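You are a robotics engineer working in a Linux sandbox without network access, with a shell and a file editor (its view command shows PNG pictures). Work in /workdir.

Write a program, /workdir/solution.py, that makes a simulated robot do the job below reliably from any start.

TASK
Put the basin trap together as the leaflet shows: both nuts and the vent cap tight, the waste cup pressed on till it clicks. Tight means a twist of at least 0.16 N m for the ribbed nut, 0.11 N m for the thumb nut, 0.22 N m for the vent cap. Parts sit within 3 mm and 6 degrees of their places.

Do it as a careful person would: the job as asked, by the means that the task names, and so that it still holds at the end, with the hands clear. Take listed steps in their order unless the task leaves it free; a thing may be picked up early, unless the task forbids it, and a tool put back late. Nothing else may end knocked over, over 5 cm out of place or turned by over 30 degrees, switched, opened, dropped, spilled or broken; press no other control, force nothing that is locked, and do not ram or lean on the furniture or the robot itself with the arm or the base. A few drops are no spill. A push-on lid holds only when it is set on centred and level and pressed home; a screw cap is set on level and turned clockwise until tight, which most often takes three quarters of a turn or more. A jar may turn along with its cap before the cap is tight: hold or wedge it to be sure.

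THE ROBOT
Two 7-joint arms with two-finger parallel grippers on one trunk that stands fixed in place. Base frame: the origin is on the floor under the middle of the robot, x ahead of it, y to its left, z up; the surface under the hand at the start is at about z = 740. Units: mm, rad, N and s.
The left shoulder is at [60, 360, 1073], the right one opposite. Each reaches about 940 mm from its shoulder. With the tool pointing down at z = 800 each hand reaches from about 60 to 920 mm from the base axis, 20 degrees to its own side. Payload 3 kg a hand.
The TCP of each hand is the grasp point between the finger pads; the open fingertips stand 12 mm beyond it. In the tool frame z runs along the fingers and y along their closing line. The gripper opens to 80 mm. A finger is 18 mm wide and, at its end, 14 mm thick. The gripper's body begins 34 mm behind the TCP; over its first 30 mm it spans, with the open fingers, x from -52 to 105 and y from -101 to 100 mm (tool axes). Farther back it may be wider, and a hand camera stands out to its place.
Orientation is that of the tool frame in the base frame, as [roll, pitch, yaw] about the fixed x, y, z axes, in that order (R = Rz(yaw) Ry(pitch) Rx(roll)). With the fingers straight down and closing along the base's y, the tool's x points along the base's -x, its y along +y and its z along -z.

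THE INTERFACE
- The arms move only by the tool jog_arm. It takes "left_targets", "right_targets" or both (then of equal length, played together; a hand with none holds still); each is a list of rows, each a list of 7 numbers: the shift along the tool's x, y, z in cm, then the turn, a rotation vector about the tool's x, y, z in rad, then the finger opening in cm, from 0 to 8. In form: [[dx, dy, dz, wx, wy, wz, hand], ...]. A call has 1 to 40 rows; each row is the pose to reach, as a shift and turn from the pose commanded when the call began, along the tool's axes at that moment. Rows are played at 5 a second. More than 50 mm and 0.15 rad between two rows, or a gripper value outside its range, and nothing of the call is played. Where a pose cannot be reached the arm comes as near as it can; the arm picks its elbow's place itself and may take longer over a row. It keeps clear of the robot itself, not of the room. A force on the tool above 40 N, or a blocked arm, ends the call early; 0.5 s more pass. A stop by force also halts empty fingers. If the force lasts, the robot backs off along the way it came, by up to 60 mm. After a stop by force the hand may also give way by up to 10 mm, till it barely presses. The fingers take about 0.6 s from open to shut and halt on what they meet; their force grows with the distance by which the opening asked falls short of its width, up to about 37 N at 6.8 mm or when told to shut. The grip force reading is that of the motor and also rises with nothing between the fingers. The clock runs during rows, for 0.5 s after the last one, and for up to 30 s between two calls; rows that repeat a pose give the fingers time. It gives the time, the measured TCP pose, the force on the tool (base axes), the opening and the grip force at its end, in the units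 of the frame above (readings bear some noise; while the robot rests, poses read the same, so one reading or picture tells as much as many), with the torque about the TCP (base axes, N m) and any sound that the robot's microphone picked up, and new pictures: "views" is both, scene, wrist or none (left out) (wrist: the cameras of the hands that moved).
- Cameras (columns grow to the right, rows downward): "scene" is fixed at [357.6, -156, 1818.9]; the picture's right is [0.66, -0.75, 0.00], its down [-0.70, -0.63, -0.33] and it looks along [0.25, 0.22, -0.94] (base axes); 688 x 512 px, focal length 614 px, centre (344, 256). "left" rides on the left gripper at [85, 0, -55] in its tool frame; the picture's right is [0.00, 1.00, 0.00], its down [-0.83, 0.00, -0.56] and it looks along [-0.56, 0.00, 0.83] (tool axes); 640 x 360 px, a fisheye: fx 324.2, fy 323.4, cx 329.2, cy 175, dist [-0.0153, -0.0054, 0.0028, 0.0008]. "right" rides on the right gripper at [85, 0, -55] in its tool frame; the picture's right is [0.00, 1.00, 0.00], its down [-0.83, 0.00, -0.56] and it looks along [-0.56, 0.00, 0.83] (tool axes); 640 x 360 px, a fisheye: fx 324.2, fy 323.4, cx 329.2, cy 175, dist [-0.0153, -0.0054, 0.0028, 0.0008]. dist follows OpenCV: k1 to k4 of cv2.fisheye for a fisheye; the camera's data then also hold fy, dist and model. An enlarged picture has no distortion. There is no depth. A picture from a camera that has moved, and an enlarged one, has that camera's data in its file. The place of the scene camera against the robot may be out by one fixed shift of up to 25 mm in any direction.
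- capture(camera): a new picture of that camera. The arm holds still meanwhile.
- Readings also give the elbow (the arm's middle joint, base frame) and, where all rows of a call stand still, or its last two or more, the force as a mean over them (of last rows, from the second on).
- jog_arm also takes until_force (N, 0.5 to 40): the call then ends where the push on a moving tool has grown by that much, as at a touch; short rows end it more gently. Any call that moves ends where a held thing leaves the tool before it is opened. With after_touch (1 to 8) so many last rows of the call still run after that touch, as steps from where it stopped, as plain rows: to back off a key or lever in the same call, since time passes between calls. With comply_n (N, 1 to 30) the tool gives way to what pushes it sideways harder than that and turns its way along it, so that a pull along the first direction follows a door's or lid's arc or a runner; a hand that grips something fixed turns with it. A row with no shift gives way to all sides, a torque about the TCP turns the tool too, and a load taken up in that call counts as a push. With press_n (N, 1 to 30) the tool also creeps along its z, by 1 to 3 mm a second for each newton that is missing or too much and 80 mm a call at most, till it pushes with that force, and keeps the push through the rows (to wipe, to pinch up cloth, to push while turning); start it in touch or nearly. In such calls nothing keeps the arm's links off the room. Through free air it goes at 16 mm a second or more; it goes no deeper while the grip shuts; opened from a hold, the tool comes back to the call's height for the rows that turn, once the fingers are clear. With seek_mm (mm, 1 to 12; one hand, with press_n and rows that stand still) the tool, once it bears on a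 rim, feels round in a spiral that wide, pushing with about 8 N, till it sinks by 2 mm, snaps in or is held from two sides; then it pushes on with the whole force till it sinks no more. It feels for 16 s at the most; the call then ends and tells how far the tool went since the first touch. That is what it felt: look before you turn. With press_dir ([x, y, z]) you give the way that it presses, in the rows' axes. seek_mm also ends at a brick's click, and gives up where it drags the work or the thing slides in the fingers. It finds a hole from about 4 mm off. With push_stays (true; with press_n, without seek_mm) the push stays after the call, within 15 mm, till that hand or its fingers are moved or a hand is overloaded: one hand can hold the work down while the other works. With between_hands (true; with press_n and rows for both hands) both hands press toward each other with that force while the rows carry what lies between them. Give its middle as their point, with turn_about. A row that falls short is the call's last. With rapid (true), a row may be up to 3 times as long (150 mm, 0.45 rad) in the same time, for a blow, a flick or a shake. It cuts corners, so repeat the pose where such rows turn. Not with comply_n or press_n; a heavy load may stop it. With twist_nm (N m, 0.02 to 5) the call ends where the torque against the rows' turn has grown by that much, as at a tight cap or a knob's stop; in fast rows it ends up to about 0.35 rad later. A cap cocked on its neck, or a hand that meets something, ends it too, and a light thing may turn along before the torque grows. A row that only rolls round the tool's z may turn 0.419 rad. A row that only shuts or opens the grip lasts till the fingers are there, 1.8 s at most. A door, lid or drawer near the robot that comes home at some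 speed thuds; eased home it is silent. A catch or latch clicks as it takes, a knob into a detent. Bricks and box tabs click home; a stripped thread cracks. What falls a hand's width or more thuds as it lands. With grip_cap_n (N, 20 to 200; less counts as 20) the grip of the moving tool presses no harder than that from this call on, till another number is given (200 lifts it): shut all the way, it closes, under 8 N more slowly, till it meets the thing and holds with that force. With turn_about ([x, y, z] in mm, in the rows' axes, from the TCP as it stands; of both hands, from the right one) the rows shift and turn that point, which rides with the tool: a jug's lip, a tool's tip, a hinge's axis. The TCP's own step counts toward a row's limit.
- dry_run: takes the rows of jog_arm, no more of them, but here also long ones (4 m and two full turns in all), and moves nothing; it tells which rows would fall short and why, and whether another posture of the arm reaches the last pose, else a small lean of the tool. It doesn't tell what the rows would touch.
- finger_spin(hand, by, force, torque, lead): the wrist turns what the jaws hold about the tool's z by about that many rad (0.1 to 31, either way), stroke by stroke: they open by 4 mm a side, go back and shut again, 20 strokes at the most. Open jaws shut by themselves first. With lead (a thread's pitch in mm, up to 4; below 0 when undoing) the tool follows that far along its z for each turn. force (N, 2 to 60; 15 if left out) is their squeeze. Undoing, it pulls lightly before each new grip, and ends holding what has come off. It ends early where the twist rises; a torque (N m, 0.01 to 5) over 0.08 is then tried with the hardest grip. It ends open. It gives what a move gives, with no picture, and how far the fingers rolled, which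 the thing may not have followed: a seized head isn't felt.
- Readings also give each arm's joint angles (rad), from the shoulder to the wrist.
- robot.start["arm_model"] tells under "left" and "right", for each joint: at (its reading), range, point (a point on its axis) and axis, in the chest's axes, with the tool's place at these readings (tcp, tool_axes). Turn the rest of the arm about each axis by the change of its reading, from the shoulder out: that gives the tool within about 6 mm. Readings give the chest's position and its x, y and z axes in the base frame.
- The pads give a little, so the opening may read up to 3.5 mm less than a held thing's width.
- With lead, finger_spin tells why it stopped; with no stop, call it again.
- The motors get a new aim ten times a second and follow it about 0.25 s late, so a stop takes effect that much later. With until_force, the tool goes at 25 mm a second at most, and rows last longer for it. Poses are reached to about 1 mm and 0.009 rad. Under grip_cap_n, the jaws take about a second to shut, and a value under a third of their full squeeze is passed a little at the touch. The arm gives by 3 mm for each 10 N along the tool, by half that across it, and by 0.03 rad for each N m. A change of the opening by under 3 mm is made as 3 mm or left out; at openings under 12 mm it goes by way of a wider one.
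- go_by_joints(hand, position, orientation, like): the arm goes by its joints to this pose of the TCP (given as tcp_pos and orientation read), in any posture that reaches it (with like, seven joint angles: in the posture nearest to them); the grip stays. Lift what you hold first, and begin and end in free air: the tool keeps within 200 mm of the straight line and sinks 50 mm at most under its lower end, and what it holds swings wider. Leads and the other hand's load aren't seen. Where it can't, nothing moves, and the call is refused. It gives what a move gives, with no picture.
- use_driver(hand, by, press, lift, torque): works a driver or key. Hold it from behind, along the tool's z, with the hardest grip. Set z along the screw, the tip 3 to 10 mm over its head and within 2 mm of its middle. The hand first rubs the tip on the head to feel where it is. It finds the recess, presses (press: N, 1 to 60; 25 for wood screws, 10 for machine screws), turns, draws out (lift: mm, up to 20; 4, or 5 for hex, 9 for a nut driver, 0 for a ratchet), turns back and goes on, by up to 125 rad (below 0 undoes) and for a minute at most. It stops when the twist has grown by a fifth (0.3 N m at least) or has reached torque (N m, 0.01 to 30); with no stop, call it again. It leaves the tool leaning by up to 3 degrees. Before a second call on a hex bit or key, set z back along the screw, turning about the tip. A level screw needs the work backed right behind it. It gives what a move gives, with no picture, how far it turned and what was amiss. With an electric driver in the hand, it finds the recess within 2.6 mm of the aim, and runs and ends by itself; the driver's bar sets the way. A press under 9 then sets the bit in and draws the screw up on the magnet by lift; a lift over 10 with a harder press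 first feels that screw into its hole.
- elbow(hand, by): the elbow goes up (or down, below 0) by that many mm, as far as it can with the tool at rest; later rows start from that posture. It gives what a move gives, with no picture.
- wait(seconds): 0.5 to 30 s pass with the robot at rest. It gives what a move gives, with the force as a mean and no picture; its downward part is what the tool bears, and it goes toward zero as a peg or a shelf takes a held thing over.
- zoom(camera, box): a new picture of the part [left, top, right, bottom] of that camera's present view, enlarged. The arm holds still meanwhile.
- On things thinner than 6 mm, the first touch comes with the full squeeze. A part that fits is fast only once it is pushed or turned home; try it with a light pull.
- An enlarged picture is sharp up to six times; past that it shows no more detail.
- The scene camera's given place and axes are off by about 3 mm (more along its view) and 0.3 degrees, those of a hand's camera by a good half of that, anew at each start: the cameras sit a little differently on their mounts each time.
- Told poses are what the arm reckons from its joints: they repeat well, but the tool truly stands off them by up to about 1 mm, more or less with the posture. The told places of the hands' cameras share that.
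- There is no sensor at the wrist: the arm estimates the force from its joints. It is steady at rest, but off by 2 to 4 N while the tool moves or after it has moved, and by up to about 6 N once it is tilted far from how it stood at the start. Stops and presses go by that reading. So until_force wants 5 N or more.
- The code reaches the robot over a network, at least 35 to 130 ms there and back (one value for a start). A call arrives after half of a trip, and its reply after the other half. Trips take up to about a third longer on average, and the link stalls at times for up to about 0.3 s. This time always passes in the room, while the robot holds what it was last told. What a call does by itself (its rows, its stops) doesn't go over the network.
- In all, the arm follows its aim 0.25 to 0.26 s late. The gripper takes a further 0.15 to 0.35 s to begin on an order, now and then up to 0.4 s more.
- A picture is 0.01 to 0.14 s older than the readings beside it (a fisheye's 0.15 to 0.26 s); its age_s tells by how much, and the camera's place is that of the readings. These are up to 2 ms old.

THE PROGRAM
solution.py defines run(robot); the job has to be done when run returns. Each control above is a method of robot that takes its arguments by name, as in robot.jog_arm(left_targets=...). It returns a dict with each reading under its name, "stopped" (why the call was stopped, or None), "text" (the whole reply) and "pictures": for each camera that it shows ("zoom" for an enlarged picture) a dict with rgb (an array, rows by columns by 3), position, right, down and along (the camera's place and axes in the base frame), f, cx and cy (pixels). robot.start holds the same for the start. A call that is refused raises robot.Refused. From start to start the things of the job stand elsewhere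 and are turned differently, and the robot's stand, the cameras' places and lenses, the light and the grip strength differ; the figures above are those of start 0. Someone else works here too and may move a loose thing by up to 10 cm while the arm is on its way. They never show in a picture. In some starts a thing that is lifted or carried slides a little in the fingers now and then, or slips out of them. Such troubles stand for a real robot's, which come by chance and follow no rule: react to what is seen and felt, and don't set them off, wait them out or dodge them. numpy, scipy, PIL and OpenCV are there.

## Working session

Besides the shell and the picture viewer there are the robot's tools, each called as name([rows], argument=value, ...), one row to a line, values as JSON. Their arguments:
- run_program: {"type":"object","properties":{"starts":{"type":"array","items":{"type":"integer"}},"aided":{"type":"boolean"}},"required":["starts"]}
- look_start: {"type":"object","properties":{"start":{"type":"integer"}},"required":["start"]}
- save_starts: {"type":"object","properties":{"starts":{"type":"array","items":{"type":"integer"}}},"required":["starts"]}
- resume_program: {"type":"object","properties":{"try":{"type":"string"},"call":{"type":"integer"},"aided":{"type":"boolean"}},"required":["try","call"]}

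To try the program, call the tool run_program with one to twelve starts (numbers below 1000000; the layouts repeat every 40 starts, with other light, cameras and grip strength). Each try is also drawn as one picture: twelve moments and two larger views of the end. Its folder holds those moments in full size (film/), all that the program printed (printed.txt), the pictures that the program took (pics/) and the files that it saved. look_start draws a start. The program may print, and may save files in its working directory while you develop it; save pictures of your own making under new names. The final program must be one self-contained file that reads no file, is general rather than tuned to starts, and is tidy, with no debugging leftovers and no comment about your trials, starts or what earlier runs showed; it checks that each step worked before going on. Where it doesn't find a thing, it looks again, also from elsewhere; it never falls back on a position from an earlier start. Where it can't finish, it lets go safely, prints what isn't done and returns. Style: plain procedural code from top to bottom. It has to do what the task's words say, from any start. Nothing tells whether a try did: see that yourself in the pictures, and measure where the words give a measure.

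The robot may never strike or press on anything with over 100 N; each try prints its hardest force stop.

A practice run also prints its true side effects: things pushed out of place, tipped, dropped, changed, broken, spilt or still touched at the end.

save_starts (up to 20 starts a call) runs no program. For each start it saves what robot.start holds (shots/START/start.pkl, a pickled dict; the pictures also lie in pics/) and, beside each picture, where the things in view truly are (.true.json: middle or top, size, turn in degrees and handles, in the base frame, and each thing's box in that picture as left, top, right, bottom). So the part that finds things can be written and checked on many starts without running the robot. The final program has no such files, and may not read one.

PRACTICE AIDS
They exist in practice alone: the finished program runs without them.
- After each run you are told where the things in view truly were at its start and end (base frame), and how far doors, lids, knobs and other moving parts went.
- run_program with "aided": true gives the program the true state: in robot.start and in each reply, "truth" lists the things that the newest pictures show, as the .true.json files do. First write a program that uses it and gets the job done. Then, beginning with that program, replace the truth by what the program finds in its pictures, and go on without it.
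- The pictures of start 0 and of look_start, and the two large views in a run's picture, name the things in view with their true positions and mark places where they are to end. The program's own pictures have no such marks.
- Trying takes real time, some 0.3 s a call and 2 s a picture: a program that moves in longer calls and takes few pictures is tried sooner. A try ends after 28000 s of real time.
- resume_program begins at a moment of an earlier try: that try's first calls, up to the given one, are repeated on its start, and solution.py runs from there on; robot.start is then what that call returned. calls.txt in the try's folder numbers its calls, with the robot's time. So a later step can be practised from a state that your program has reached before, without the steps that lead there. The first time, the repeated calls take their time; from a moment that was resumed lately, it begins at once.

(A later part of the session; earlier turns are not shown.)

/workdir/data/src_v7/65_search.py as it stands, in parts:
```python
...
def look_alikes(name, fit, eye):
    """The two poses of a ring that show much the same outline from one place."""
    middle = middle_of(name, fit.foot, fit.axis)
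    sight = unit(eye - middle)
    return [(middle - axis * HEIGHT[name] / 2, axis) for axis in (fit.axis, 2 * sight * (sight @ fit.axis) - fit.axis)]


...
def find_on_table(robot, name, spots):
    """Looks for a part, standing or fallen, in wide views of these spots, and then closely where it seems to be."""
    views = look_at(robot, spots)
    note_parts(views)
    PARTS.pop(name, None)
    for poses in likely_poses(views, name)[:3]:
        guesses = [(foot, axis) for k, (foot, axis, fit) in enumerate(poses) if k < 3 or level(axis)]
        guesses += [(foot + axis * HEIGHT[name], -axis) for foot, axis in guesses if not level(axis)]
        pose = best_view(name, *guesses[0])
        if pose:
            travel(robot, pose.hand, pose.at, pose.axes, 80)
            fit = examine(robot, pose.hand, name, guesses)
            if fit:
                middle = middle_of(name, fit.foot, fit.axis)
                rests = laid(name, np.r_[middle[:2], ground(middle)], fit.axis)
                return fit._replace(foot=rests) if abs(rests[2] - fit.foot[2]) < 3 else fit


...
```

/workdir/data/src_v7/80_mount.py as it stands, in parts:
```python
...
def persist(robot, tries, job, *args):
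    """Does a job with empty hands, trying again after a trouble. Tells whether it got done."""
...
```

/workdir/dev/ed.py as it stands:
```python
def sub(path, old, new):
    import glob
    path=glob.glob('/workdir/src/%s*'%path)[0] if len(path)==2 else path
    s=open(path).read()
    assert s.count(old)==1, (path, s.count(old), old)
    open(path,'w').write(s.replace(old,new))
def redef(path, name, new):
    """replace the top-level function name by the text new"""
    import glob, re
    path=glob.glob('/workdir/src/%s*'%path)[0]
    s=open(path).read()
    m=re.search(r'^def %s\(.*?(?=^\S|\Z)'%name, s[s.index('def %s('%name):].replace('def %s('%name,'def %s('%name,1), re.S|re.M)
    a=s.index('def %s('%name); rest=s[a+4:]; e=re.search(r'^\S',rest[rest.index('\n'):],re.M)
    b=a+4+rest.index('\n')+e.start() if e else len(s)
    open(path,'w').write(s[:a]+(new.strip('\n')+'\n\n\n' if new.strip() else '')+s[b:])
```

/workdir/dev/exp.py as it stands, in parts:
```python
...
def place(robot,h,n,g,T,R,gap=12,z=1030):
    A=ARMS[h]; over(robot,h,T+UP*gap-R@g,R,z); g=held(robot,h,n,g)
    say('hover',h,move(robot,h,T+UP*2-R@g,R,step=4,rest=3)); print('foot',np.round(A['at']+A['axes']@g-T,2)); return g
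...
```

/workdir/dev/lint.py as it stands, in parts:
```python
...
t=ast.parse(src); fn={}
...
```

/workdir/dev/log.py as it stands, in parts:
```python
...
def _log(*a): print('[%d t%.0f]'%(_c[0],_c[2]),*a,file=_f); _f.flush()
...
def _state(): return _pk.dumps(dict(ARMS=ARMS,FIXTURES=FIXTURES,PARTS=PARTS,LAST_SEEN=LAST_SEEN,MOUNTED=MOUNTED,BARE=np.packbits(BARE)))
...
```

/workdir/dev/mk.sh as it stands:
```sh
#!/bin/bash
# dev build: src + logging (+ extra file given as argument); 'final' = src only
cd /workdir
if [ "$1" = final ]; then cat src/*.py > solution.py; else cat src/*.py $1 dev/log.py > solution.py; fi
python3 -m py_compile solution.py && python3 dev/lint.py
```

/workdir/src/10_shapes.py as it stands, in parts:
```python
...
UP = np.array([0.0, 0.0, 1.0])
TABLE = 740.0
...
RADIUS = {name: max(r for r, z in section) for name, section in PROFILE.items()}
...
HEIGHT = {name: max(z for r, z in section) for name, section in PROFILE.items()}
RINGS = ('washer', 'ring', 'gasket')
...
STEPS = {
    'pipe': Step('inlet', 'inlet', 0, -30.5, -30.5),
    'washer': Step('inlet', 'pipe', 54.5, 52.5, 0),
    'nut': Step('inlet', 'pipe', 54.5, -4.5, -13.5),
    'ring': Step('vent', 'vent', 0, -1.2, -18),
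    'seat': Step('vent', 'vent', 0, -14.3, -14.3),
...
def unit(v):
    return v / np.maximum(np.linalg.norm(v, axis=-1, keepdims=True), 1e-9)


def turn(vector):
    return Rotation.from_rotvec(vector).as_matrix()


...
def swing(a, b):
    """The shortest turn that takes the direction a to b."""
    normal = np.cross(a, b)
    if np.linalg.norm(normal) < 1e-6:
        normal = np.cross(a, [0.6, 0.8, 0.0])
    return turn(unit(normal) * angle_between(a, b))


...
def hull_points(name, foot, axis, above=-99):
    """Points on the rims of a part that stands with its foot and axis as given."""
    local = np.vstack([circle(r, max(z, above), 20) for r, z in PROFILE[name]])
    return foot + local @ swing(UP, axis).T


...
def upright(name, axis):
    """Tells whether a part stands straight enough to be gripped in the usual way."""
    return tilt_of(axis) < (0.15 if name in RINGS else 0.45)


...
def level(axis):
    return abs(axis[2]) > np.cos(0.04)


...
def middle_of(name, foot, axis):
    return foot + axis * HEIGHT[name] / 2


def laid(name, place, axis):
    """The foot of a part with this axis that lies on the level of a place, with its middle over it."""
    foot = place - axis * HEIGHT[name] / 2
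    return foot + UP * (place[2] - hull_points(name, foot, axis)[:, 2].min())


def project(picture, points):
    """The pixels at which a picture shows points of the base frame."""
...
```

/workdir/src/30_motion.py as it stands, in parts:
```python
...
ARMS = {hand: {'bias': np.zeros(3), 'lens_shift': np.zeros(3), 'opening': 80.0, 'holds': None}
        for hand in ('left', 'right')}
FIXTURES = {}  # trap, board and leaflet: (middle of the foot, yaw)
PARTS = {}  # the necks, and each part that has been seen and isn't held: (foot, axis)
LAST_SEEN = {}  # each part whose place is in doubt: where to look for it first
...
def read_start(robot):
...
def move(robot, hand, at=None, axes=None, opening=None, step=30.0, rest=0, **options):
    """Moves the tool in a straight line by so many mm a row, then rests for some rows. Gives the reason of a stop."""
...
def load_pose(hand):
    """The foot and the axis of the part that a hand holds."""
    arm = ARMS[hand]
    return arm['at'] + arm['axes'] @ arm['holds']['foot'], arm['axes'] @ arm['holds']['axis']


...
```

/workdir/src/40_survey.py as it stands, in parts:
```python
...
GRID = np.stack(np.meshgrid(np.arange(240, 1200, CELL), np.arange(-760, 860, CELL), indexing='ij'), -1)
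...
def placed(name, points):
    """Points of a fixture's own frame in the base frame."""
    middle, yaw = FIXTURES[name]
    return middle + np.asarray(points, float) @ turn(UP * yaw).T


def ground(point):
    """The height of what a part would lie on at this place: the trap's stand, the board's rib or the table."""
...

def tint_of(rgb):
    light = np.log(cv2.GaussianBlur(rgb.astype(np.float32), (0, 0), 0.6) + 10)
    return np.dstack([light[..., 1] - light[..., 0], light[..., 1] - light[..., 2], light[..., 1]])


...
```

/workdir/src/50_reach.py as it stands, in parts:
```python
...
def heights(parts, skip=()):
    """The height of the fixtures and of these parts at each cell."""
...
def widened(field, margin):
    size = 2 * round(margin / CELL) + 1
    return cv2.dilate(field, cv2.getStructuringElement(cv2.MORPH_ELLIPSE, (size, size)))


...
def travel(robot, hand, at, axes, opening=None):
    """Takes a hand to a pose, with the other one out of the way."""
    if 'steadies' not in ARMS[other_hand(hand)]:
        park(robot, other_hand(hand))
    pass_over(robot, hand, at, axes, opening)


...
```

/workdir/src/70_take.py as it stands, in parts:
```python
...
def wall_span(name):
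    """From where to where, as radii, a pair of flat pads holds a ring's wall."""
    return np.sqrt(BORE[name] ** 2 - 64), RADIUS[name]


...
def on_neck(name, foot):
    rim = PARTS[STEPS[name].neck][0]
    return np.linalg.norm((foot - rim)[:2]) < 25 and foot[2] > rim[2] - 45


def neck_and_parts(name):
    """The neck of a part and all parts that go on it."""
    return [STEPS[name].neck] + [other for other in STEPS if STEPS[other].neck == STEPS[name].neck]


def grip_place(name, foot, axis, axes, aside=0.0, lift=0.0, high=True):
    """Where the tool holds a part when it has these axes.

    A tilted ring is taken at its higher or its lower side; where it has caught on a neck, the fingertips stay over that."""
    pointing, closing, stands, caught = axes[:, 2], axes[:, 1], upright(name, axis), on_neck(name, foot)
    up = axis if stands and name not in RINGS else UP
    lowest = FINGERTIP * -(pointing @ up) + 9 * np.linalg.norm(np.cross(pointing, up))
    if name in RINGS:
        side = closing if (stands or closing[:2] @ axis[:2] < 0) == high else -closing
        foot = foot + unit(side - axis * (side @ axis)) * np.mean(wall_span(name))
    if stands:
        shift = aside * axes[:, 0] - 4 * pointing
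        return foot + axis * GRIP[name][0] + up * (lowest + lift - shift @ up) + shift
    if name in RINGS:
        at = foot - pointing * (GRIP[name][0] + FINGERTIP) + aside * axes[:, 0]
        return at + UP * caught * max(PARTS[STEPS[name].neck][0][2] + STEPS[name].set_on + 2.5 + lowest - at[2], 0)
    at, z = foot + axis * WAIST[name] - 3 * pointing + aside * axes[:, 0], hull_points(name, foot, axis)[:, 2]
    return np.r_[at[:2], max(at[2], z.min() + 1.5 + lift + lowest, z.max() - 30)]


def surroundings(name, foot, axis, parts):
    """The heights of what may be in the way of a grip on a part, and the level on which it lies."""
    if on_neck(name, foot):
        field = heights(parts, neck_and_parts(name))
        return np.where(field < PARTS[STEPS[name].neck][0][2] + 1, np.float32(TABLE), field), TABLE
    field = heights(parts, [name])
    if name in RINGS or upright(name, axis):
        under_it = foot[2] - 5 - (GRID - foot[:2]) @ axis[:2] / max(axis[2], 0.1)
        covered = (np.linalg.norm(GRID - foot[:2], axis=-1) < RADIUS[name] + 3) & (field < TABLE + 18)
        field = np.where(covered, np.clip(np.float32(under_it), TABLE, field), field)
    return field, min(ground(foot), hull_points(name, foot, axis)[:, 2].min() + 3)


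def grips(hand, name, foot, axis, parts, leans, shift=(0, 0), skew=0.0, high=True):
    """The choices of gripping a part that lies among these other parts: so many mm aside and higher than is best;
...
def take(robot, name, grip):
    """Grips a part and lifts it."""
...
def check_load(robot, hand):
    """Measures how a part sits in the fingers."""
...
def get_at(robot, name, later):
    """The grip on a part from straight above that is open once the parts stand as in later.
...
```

View /workdir/pics/m.png

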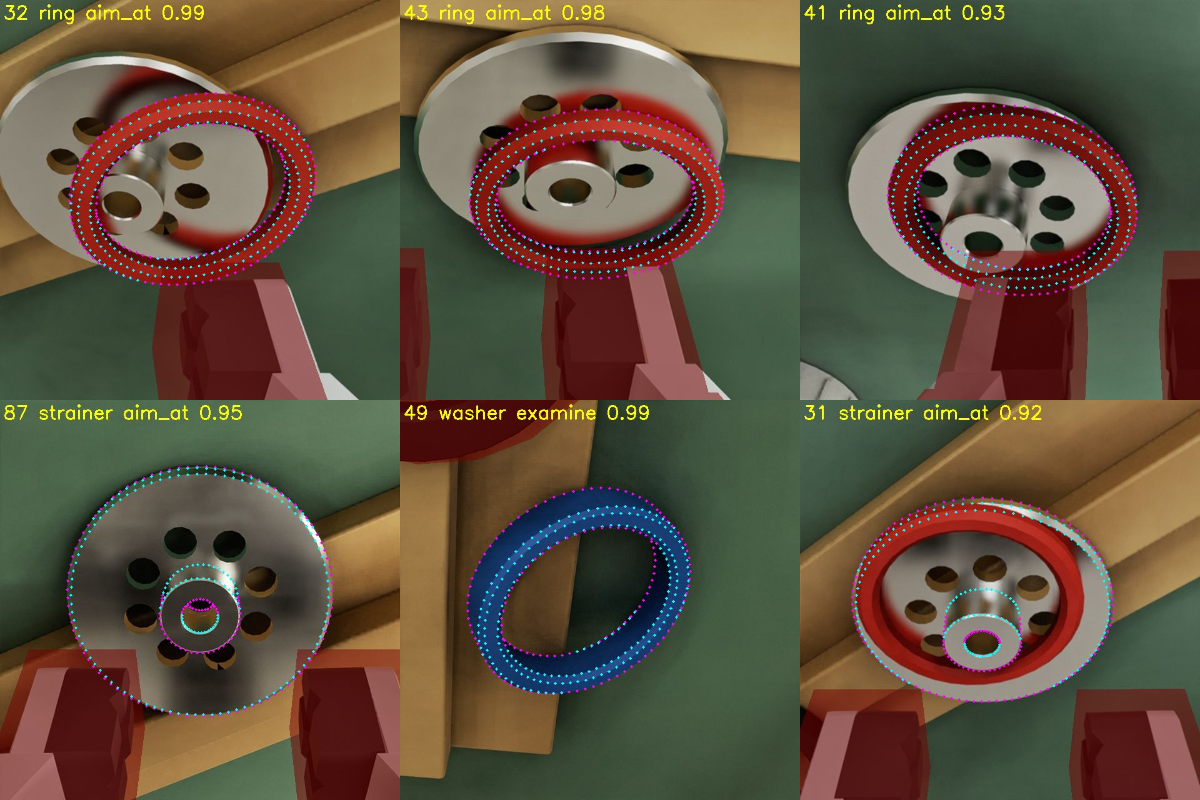

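```bash
cd /workdir; python3 - <<'E'
import sys; sys.path.insert(0,'dev')
from ed import *
sub('70',"""        under_it = foot[2] - 5 - (GRID - foot[:2]) @ axis[:2] / max(axis[2], 0.1)
        covered = (np.linalg.norm(GRID - foot[:2], axis=-1) < RADIUS[name] + 3) & (field < TABLE + 18)
        field = np.where(covered, np.clip(np.float32(under_it), TABLE, field), field)
""","""        underside = np.float32(foot[2] - (GRID - foot[:2]) @ axis[:2] / max(axis[2], 0.1))
        bears_it = (np.linalg.norm(GRID - foot[:2], axis=-1) < RADIUS[name] + 3) & (field < underside + 4)
        field = np.where(bears_it, np.clip(underside - 5, TABLE, field), field)
""")
sub('70','''    """The heights of what may be in the way of a grip on a part, and the level on which it lies."""''','''    """The heights of what may be in the way of a grip on a part, leaving out what bears it, and the level it lies on."""''')
sub('10','''def laid(name, place, axis):
    """The foot of a part with this axis that lies on the level of a place, with its middle over it."""
    foot = place - axis * HEIGHT[name] / 2
    return foot + UP * (place[2] - hull_points(name, foot, axis)[:, 2].min())


''','')
sub('40','''def tint_of(rgb):''','''def laid(name, place, axis):
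    """The foot of a part with this axis that lies on the ground with its middle over a place."""
    foot = place - axis * HEIGHT[name] / 2
    return foot + UP * (ground(place) - hull_points(name, foot, axis)[:, 2].min())


def tint_of(rgb):''')
sub('65',"""        guesses += [(foot + axis * HEIGHT[name], -axis) for foot, axis in guesses if not level(axis)]
""","""        guesses += [(laid(name, middle_of(name, foot, axis), -axis), -axis) for foot, axis in guesses if not level(axis)]
""")
sub('65',"""                middle = middle_of(name, fit.foot, fit.axis)
                rests = laid(name, np.r_[middle[:2], ground(middle)], fit.axis)
                return fit._replace(foot=rests) if abs(rests[2] - fit.foot[2]) < 3 else fit
""","""                rests = laid(name, middle_of(name, fit.foot, fit.axis), fit.axis)
                return fit._replace(foot=rests) if abs(rests[2] - fit.foot[2]) < 3 else fit
""")
E
grep -n 'laid(' src/*.py dev/t_mc.py | cut -c1-150; dev/mk.sh final; python3 dev/t_case.py 053_start404:gasket 053_start401:washer 053_start406:washer 053_start413:gasket 055_start453:washer 053_start401:strainer | grep -v '^   straight.*XX' | awk '/tilt/ && !/^ /{print; n=0; next} n++<1'; (timeout 500 python3 dev/t_rmc.py 8 0 4 6 > /tmp/a.txt 2>&1 & timeout 500 python3 dev/t_grip.py 0 1 2 3 5 7 9 11 13 16 18 19 > /tmp/b.txt 2>&1; wait); grep layout /tmp/a.txt; grep -o '^[0-9]* \|NO [A-Z]*\|Traceback' /tmp/b.txt | tr '\n' ' '
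```

```text
src/40_survey.py:57:def laid(name, place, axis):
src/40_survey.py:226:                foot, fit = outline_fit(views, name, laid(name, place, axis), axis)
src/65_search.py:74:        guesses += [(laid(name, middle_of(name, foot, axis), -axis), -axis) for foot, axis in guesses if not level(axis)]
src/65_search.py:80:                rests = laid(name, middle_of(name, fit.foot, fit.axis), fit.axis)
src/70_take.py:362:    foot = laid(name, spot, axis)
dev/t_mc.py:8:    PARTS[n]=laid(n,np.r_[mid[:2],740],ax),ax; print('-> %s %d]'%(mid[:2].round(),np.degrees(t)),end=' ')
dev/t_mc.py:23:                s=rng.uniform(0,.6); p=keep[cur][0]*(1-s)+home_of(cur)*s+rng.normal(0,55,3); p[2]=ground(p); foot=laid(cur,p,ax)
unused: []
longest line 124
053_start404:gasket tilt 10 board [ -36. -137.    5.] trap [ 20. 214.   5.] leaflet [-359.  217.    5.]
   any 0 []
053_start401:washer tilt 24 board [   0. -169.    6.] trap [ 43. 109.   6.] leaflet [-212.  256.    6.]
   any 0 []
053_start406:washer tilt 26 board [ -21. -143.    8.] trap [ 41. 131.   8.] leaflet [-254.  208.    8.]
   any 3 left at-foot [ 11. -12.  20.] closing.tilt 0.76 tooltilt 0 ease 19.3 board [  -8. -153.   28.]
053_start413:gasket tilt 10 board [ -40. -114.    5.] trap [ 30. 155.   5.] leaflet [-205.  296.    5.]
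   any 16 left at-foot [-21. -11.   9.] closing.tilt 1.00 tooltilt 0 ease 21.2 board [ -63. -115.   15.]
055_start453:washer tilt 24 board [ 32. -96.   8.] trap [ 91. 198.   8.] leaflet [-147.  344.    8.]
   any 0 []
053_start401:strainer tilt 10 board [-46. -40.   5.] trap [ -3. 237.   5.] leaflet [-240.  390.    5.]
   straight right at-foot [-3.  0. 16.] closing.tilt 0.92 tooltilt 10 ease 28.9 board [-49. -40.  21.]
layout 0 [690.  71.] failed 4 of 24 tilted 13
layout 4 [687. -31.] failed 7 of 48 tilted 27
layout 6 [639.  23.] failed 9 of 72 tilted 39
0  1  2  3  5  7  9  11  13  16  18  19  
```

```bash
cd /workdir; python3 - <<'E'
import sys; sys.path.insert(0,'dev')
from ed import *
redef('70','surroundings','''
def surroundings(name, foot, axis, parts):
    """The heights of what may be in the way of a grip on a part, and the level that it lies on.

    Low things that the part leans on are made a little smaller, since the fingers have to come close to them."""
    if on_neck(name, foot):
        field = heights(parts, neck_and_parts(name))
        return np.where(field < PARTS[STEPS[name].neck][0][2] + 1, np.float32(TABLE), field), TABLE
    field = heights(parts, [name])
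    if name in RINGS or upright(name, axis):
        under_it = (np.linalg.norm(GRID - foot[:2], axis=-1) < RADIUS[name] + 3) & (field < TABLE + 18)
        field = np.where(under_it, np.maximum(-widened(-field, 6) - 4, TABLE), field)
    return field, min(ground(foot), hull_points(name, foot, axis)[:, 2].min() + 3)
''')
sub('70',"""        foot = foot + unit(side - axis * (side @ axis)) * np.mean(wall_span(name))
""","""        foot = foot + unit(side - axis * (side @ axis)) * np.mean(wall_span(name)) + 3 * side * (not (high or stands))
""")
E
dev/mk.sh final; python3 dev/t_case.py 053_start404:gasket 053_start401:washer 053_start406:washer 053_start413:gasket 055_start453:washer | awk '/tilt/ && !/^ /{print; n=0; next} n++<2'; (timeout 500 python3 dev/t_rmc.py 8 0 4 6 > /tmp/a.txt 2>&1 & timeout 500 python3 dev/t_rmc.py 8 1 13 8 > /tmp/b.txt 2>&1; wait); grep -h layout /tmp/a.txt /tmp/b.txt; for r in "050_start288 257" "050_start294 128"; do ls runs/${r% *}/state_${r#* }.pkl; done
```

```text
unused: []
longest line 124
053_start404:gasket tilt 10 board [ -36. -137.    5.] trap [ 20. 214.   5.] leaflet [-359.  217.    5.]
   any 112 left at-foot [-23. -13.   9.] closing.tilt 0.99 tooltilt 0 ease 22.6 board [ -62. -141.   14.]
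053_start401:washer tilt 24 board [   0. -169.    6.] trap [ 43. 109.   6.] leaflet [-212.  256.    6.]
   straight right at-foot [-14.  -2.  19.] closing.tilt 0.81 tooltilt 12 ease 28.8 board [ -14. -171.   26.]
   straight left at-foot [  2. -13.  19.] closing.tilt 0.79 tooltilt 18 ease 27.7 board [   2. -182.   26.]
053_start406:washer tilt 26 board [ -21. -143.    8.] trap [ 41. 131.   8.] leaflet [-254.  208.    8.]
   straight left at-foot [10.  6. 20.] closing.tilt 0.88 tooltilt 20 ease 29.1 board [ -12. -135.   29.]
   straight left at-foot [11. -6. 21.] closing.tilt 0.92 tooltilt 13 ease 28.5 board [  -9. -147.   29.]
053_start413:gasket tilt 10 board [ -40. -114.    5.] trap [ 30. 155.   5.] leaflet [-205.  296.    5.]
   any 49 left at-foot [-24. -12.   9.] closing.tilt 1.00 tooltilt 0 ease 23.7 board [ -66. -115.   15.]
055_start453:washer tilt 24 board [ 32. -96.   8.] trap [ 91. 198.   8.] leaflet [-147.  344.    8.]
   any 0 []
layout 0 [690.  71.] failed 4 of 24 tilted 13
layout 4 [687. -31.] failed 5 of 48 tilted 27
layout 6 [639.  23.] failed 7 of 72 tilted 39
layout 1 [591. -79.] failed 1 of 24 tilted 16
layout 13 [738. -28.] failed 3 of 48 tilted 26
layout 8 [690. -28.] failed 7 of 72 tilted 41
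runs/050_start288/state_257.pkl
runs/050_start294/state_128.pkl
```

```bash
cd /workdir; cat > dev/x_lean.py <<'E'
# practice harness: rings and the strainer are let go over the board's edge and taken up again
_rng=np.random.default_rng()
def fetch(robot,name):
    grip=get_at(robot,name,{}); take(robot,name,grip); hand=grip.hand; arm=ARMS[hand]
    move(robot,hand,arm['at']+UP*30,rest=3); check_load(robot,hand)
def lean_it(robot,name,y):
    hand=next(h for h in ARMS if ARMS[h]['holds']); arm=ARMS[hand]
    place=placed('board',[-30-RADIUS[name]*_rng.uniform(0.15,0.7),y,24])
    axes=swing(load_pose(hand)[1],UP)@arm['axes']
    travel(robot,hand,place-axes@arm['holds']['foot'],axes)
    arm['holds']=None; move(robot,hand,opening=arm['width']+14,rest=6); move(robot,hand,arm['at']+UP*40)
    LAST_SEEN[name]=place; _log('DROPPED',name)
def run(robot):
    read_start(robot)
    if persist(robot,3,survey) and persist(robot,3,calibrate,'left') and persist(robot,3,calibrate,'right'):
        for name in ('gasket','strainer','washer','ring'):
            y=((PARTS[name][0]-FIXTURES['board'][0])@turn(UP*FIXTURES['board'][1]))[1]
            ok=persist(robot,2,fetch,name)
            for k in range(2):
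                if not ok: break
                try: lean_it(robot,name,y)
                except Trouble as t: _log('no lean',t); break
                n=_c[0]; open('state_%d.pkl'%n,'wb').write(_state()); ok=persist(robot,4,fetch,name); t=_T.get(name,(0,{}))
                _log('RESULT',name,ok,'calls',_c[0]-n,t[1].get('centre'),t[1].get('tilt'))
    persist(robot,2,park,'left')
E
dev/mk.sh dev/x_lean.py
```

```text
unused: []
longest line 124
```

run_program(starts=[484,486,493,521], aided=true)

```text
start 484: the program ran to its end; ended at 782 s after 357 calls; force stops 1, the hardest at 40 N; side effects: none; picture: runs/056_start484/film.png
truly, at the start (base frame, mm): inlet pipe middle [706.0, 130.0, 782.0], turned -123.0 degrees; blue washer middle [740.0, 212.0, 761.0], turned -70.0 degrees; red ring middle [659.0, 438.0, 759.0], turned -70.0 degrees; valve seat middle [611.0, -194.0, 752.0], turned 180.0 degrees; valve float middle [558.0, -59.0, 756.0], turned 3.0 degrees; black gasket middle [714.0, 286.0, 760.0], turned -70.0 degrees; strainer middle [685.0, 366.0, 762.0], turned -70.0 degrees; drain cover middle [748.0, -412.0, 751.0], turned 162.0 degrees; ribbed nut middle [491.0, -75.0, 753.0], turned 37.0 degrees; vent cap middle [684.0, -222.0, 761.0], turned 8.0 degrees; waste cup middle [503.0, 132.0, 774.0], turned -60.0 degrees; thumb nut middle [612.0, -482.0, 746.0], turned -58.0 degrees; ribbed board middle [700.0, 323.0, 748.0], turned -70.0 degrees
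truly, at the end (base frame, mm): inlet pipe middle [706.0, 130.0, 782.0], turned -123.0 degrees; blue washer middle [509.0, 230.0, 744.0], turned -77.0 degrees; red ring middle [540.0, -160.0, 742.0], turned 144.0 degrees; valve seat middle [611.0, -194.0, 752.0], turned 180.0 degrees; valve float middle [558.0, -59.0, 756.0], turned 3.0 degrees; black gasket middle [540.0, 20.0, 743.0], turned -65.0 degrees; strainer middle [600.0, 200.0, 745.0], turned -98.0 degrees; drain cover middle [748.0, -412.0, 751.0], turned 162.0 degrees; ribbed nut middle [491.0, -75.0, 753.0], turned 37.0 degrees; vent cap middle [684.0, -222.0, 761.0], turned 8.0 degrees; waste cup middle [503.0, 132.0, 774.0], turned -60.0 degrees; thumb nut middle [612.0, -482.0, 746.0], turned -58.0 degrees

start 486: the program ran to its end; ended at 686 s after 299 calls; force stops 0; side effects: none; picture: runs/056_start486/film.png
truly, at the start (base frame, mm): inlet pipe middle [502.0, 172.0, 782.0], turned 30.0 degrees; blue washer middle [709.0, 171.0, 761.0], turned -99.0 degrees; red ring middle [748.0, 408.0, 759.0], turned -99.0 degrees; valve seat middle [793.0, -298.0, 752.0], turned 85.0 degrees; valve float middle [593.0, -209.0, 756.0], turned 88.0 degrees; black gasket middle [722.0, 248.0, 760.0], turned -99.0 degrees; strainer middle [735.0, 332.0, 762.0], turned -99.0 degrees; drain cover middle [779.0, -95.0, 751.0], turned -153.0 degrees; ribbed nut middle [574.0, 251.0, 753.0], turned 46.0 degrees; vent cap middle [609.0, -138.0, 761.0], turned 1.0 degrees; waste cup middle [593.0, 446.0, 774.0], turned -40.0 degrees; thumb nut middle [461.0, -71.0, 746.0], turned -75.0 degrees; ribbed board middle [728.0, 288.0, 748.0], turned -99.0 degrees
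truly, at the end (base frame, mm): inlet pipe middle [502.0, 172.0, 782.0], turned 30.0 degrees; blue washer middle [673.0, 180.0, 750.0], turned -98.0 degrees; red ring middle [512.0, -130.0, 742.0], turned -177.0 degrees; valve seat middle [793.0, -298.0, 752.0], turned 85.0 degrees; valve float middle [593.0, -209.0, 756.0], turned 88.0 degrees; black gasket middle [481.0, 79.0, 743.0], turned 161.0 degrees; strainer middle [481.0, 291.0, 745.0], turned -94.0 degrees; drain cover middle [779.0, -95.0, 751.0], turned -153.0 degrees; ribbed nut middle [574.0, 251.0, 753.0], turned 46.0 degrees; vent cap middle [609.0, -138.0, 761.0], turned 1.0 degrees; waste cup middle [593.0, 446.0, 774.0], turned -40.0 degrees; thumb nut middle [461.0, -71.0, 746.0], turned -75.0 degrees
Trouble: no hand gets at the blue washer.
Trouble: no hand gets at the blue washer.
Trouble: no hand gets at the blue washer.
Trouble: no hand gets at the blue washer.

start 493: the program ran to its end; ended at 909 s after 385 calls; force stops 0; side effects: none; picture: runs/056_start493/film.png
truly, at the start (base frame, mm): inlet pipe middle [586.0, 279.0, 782.0], turned 83.0 degrees; blue washer middle [812.0, 138.0, 761.0], turned -65.0 degrees; red ring middle [712.0, 356.0, 759.0], turned -65.0 degrees; valve seat middle [589.0, -119.0, 752.0], turned -178.0 degrees; valve float middle [599.0, -440.0, 756.0], turned -163.0 degrees; black gasket middle [779.0, 209.0, 760.0], turned -65.0 degrees; strainer middle [744.0, 286.0, 762.0], turned -65.0 degrees; drain cover middle [661.0, -335.0, 751.0], turned 113.0 degrees; ribbed nut middle [608.0, 9.0, 753.0], turned -63.0 degrees; vent cap middle [792.0, -250.0, 761.0], turned -106.0 degrees; waste cup middle [606.0, 418.0,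 774.0], turned -146.0 degrees; thumb nut middle [698.0, -182.0, 746.0], turned -144.0 degrees; ribbed board middle [762.0, 245.0, 748.0], turned -65.0 degrees
truly, at the end (base frame, mm): inlet pipe middle [586.0, 282.0, 782.0], turned 83.0 degrees; blue washer middle [777.0, 120.0, 749.0], turned -65.0 degrees; red ring middle [570.0, -220.0, 742.0], turned -150.0 degrees; valve seat middle [589.0, -119.0, 752.0], turned -178.0 degrees; valve float middle [599.0, -440.0, 756.0], turned -163.0 degrees; black gasket middle [600.0, 140.0, 743.0], turned -58.0 degrees; strainer middle [660.0, 230.0, 745.0], turned -157.0 degrees; drain cover middle [661.0, -335.0, 751.0], turned 113.0 degrees; ribbed nut middle [608.0, 9.0, 753.0], turned -63.0 degrees; vent cap middle [792.0, -250.0, 761.0], turned -106.0 degrees; waste cup middle [606.0, 418.0, 774.0], turned -146.0 degrees; thumb nut middle [698.0, -182.0, 746.0], turned -144.0 degrees; leaflet middle [965.0, -177.0, 873.0], turned -92.0 degrees
Trouble: no hand gets at the blue washer.
Trouble: no hand gets at the blue washer.
Trouble: no hand gets at the blue washer.
Trouble: no hand gets at the blue washer.
Trouble: the red ring is not where it should be.
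Trouble: the red ring is not where it should be.

start 521: the program ran to its end; ended at 717 s after 314 calls; force stops 0; side effects: none; picture: runs/056_start521/film.png
truly, at the start (base frame, mm): inlet pipe middle [417.0, 343.0, 782.0], turned 98.0 degrees; blue washer middle [631.0, 79.0, 761.0], turned -91.0 degrees; red ring middle [635.0, 319.0, 759.0], turned -91.0 degrees; valve seat middle [688.0, -69.0, 752.0], turned 99.0 degrees; valve float middle [497.0, -141.0, 756.0], turned 135.0 degrees; black gasket middle [632.0, 157.0, 760.0], turned -91.0 degrees; strainer middle [634.0, 242.0, 762.0], turned -91.0 degrees; drain cover middle [624.0, -471.0, 751.0], turned 79.0 degrees; ribbed nut middle [740.0, 192.0, 753.0], turned 164.0 degrees; vent cap middle [426.0, -263.0, 761.0], turned -51.0 degrees; waste cup middle [526.0, 279.0, 774.0], turned 92.0 degrees; thumb nut middle [472.0, -74.0, 746.0], turned 115.0 degrees; leaflet middle [877.0, -193.0, 873.0], turned -81.0 degrees; ribbed board middle [633.0, 197.0, 748.0], turned -91.0 degrees
truly, at the end (base frame, mm): inlet pipe middle [417.0, 343.0, 782.0], turned 98.0 degrees; blue washer middle [598.0, 80.0, 751.0], turned -87.0 degrees; red ring middle [422.0, -130.0, 742.0], turned 153.0 degrees; valve seat middle [688.0, -69.0, 752.0], turned 99.0 degrees; valve float middle [497.0, -141.0, 756.0], turned 135.0 degrees; black gasket middle [451.0, 18.0, 743.0], turned 13.0 degrees; strainer middle [480.0, 141.0, 745.0], turned 153.0 degrees; drain cover middle [624.0, -471.0, 751.0], turned 79.0 degrees; ribbed nut middle [740.0, 192.0, 753.0], turned 164.0 degrees; vent cap middle [426.0, -263.0, 761.0], turned -51.0 degrees; waste cup middle [526.0, 279.0,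 774.0], turned 92.0 degrees; thumb nut middle [472.0, -74.0, 746.0], turned 115.0 degrees
Trouble: the strainer slipped out of the fingers.
Trouble: the left hand did not get through: stopped in row 1 (left hand): the held thing left the tool; the commanded pose is now the measured one.
Trouble: no hand gets at the blue washer.
Trouble: no hand gets at the blue washer.
Trouble: no hand gets at the blue washer.
Trouble: no hand gets at the blue washer.
```

```bash
cd /workdir && wc -l src/*.py && ls runs | tail -20
```

```text
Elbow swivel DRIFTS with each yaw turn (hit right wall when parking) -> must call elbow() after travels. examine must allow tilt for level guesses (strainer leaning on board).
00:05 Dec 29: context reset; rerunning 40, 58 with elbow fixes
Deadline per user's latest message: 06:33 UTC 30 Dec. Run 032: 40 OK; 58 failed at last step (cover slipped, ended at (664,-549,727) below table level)
Cover landing on edge can SINK into the table slab (centre z 724-738, creeps 1 mm/s) - seen twice (025, 032_58). Thumb on layout 18 rolls only ~1 rad/stroke -> needs >4 finger_spin calls.
dev/x_drop.py = drop-recovery harness (new API): dev/rs.sh TRY CALL < dev/x_drop.py, edit PLAN at top.
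   195 src/10_shapes.py
   151 src/20_fit.py
   187 src/30_motion.py
   233 src/40_survey.py
   236 src/50_reach.py
   131 src/60_look.py
    97 src/65_search.py
   431 src/70_take.py
   289 src/80_mount.py
  1950 total
053_start405
053_start406
053_start407
053_start408
053_start411
053_start413
053_start414
053_start417
054_start440
054_start441
055_start444
055_start446
055_start453
055_start480
055_start481
055_start488
056_start484
056_start486
056_start493
056_start521
```

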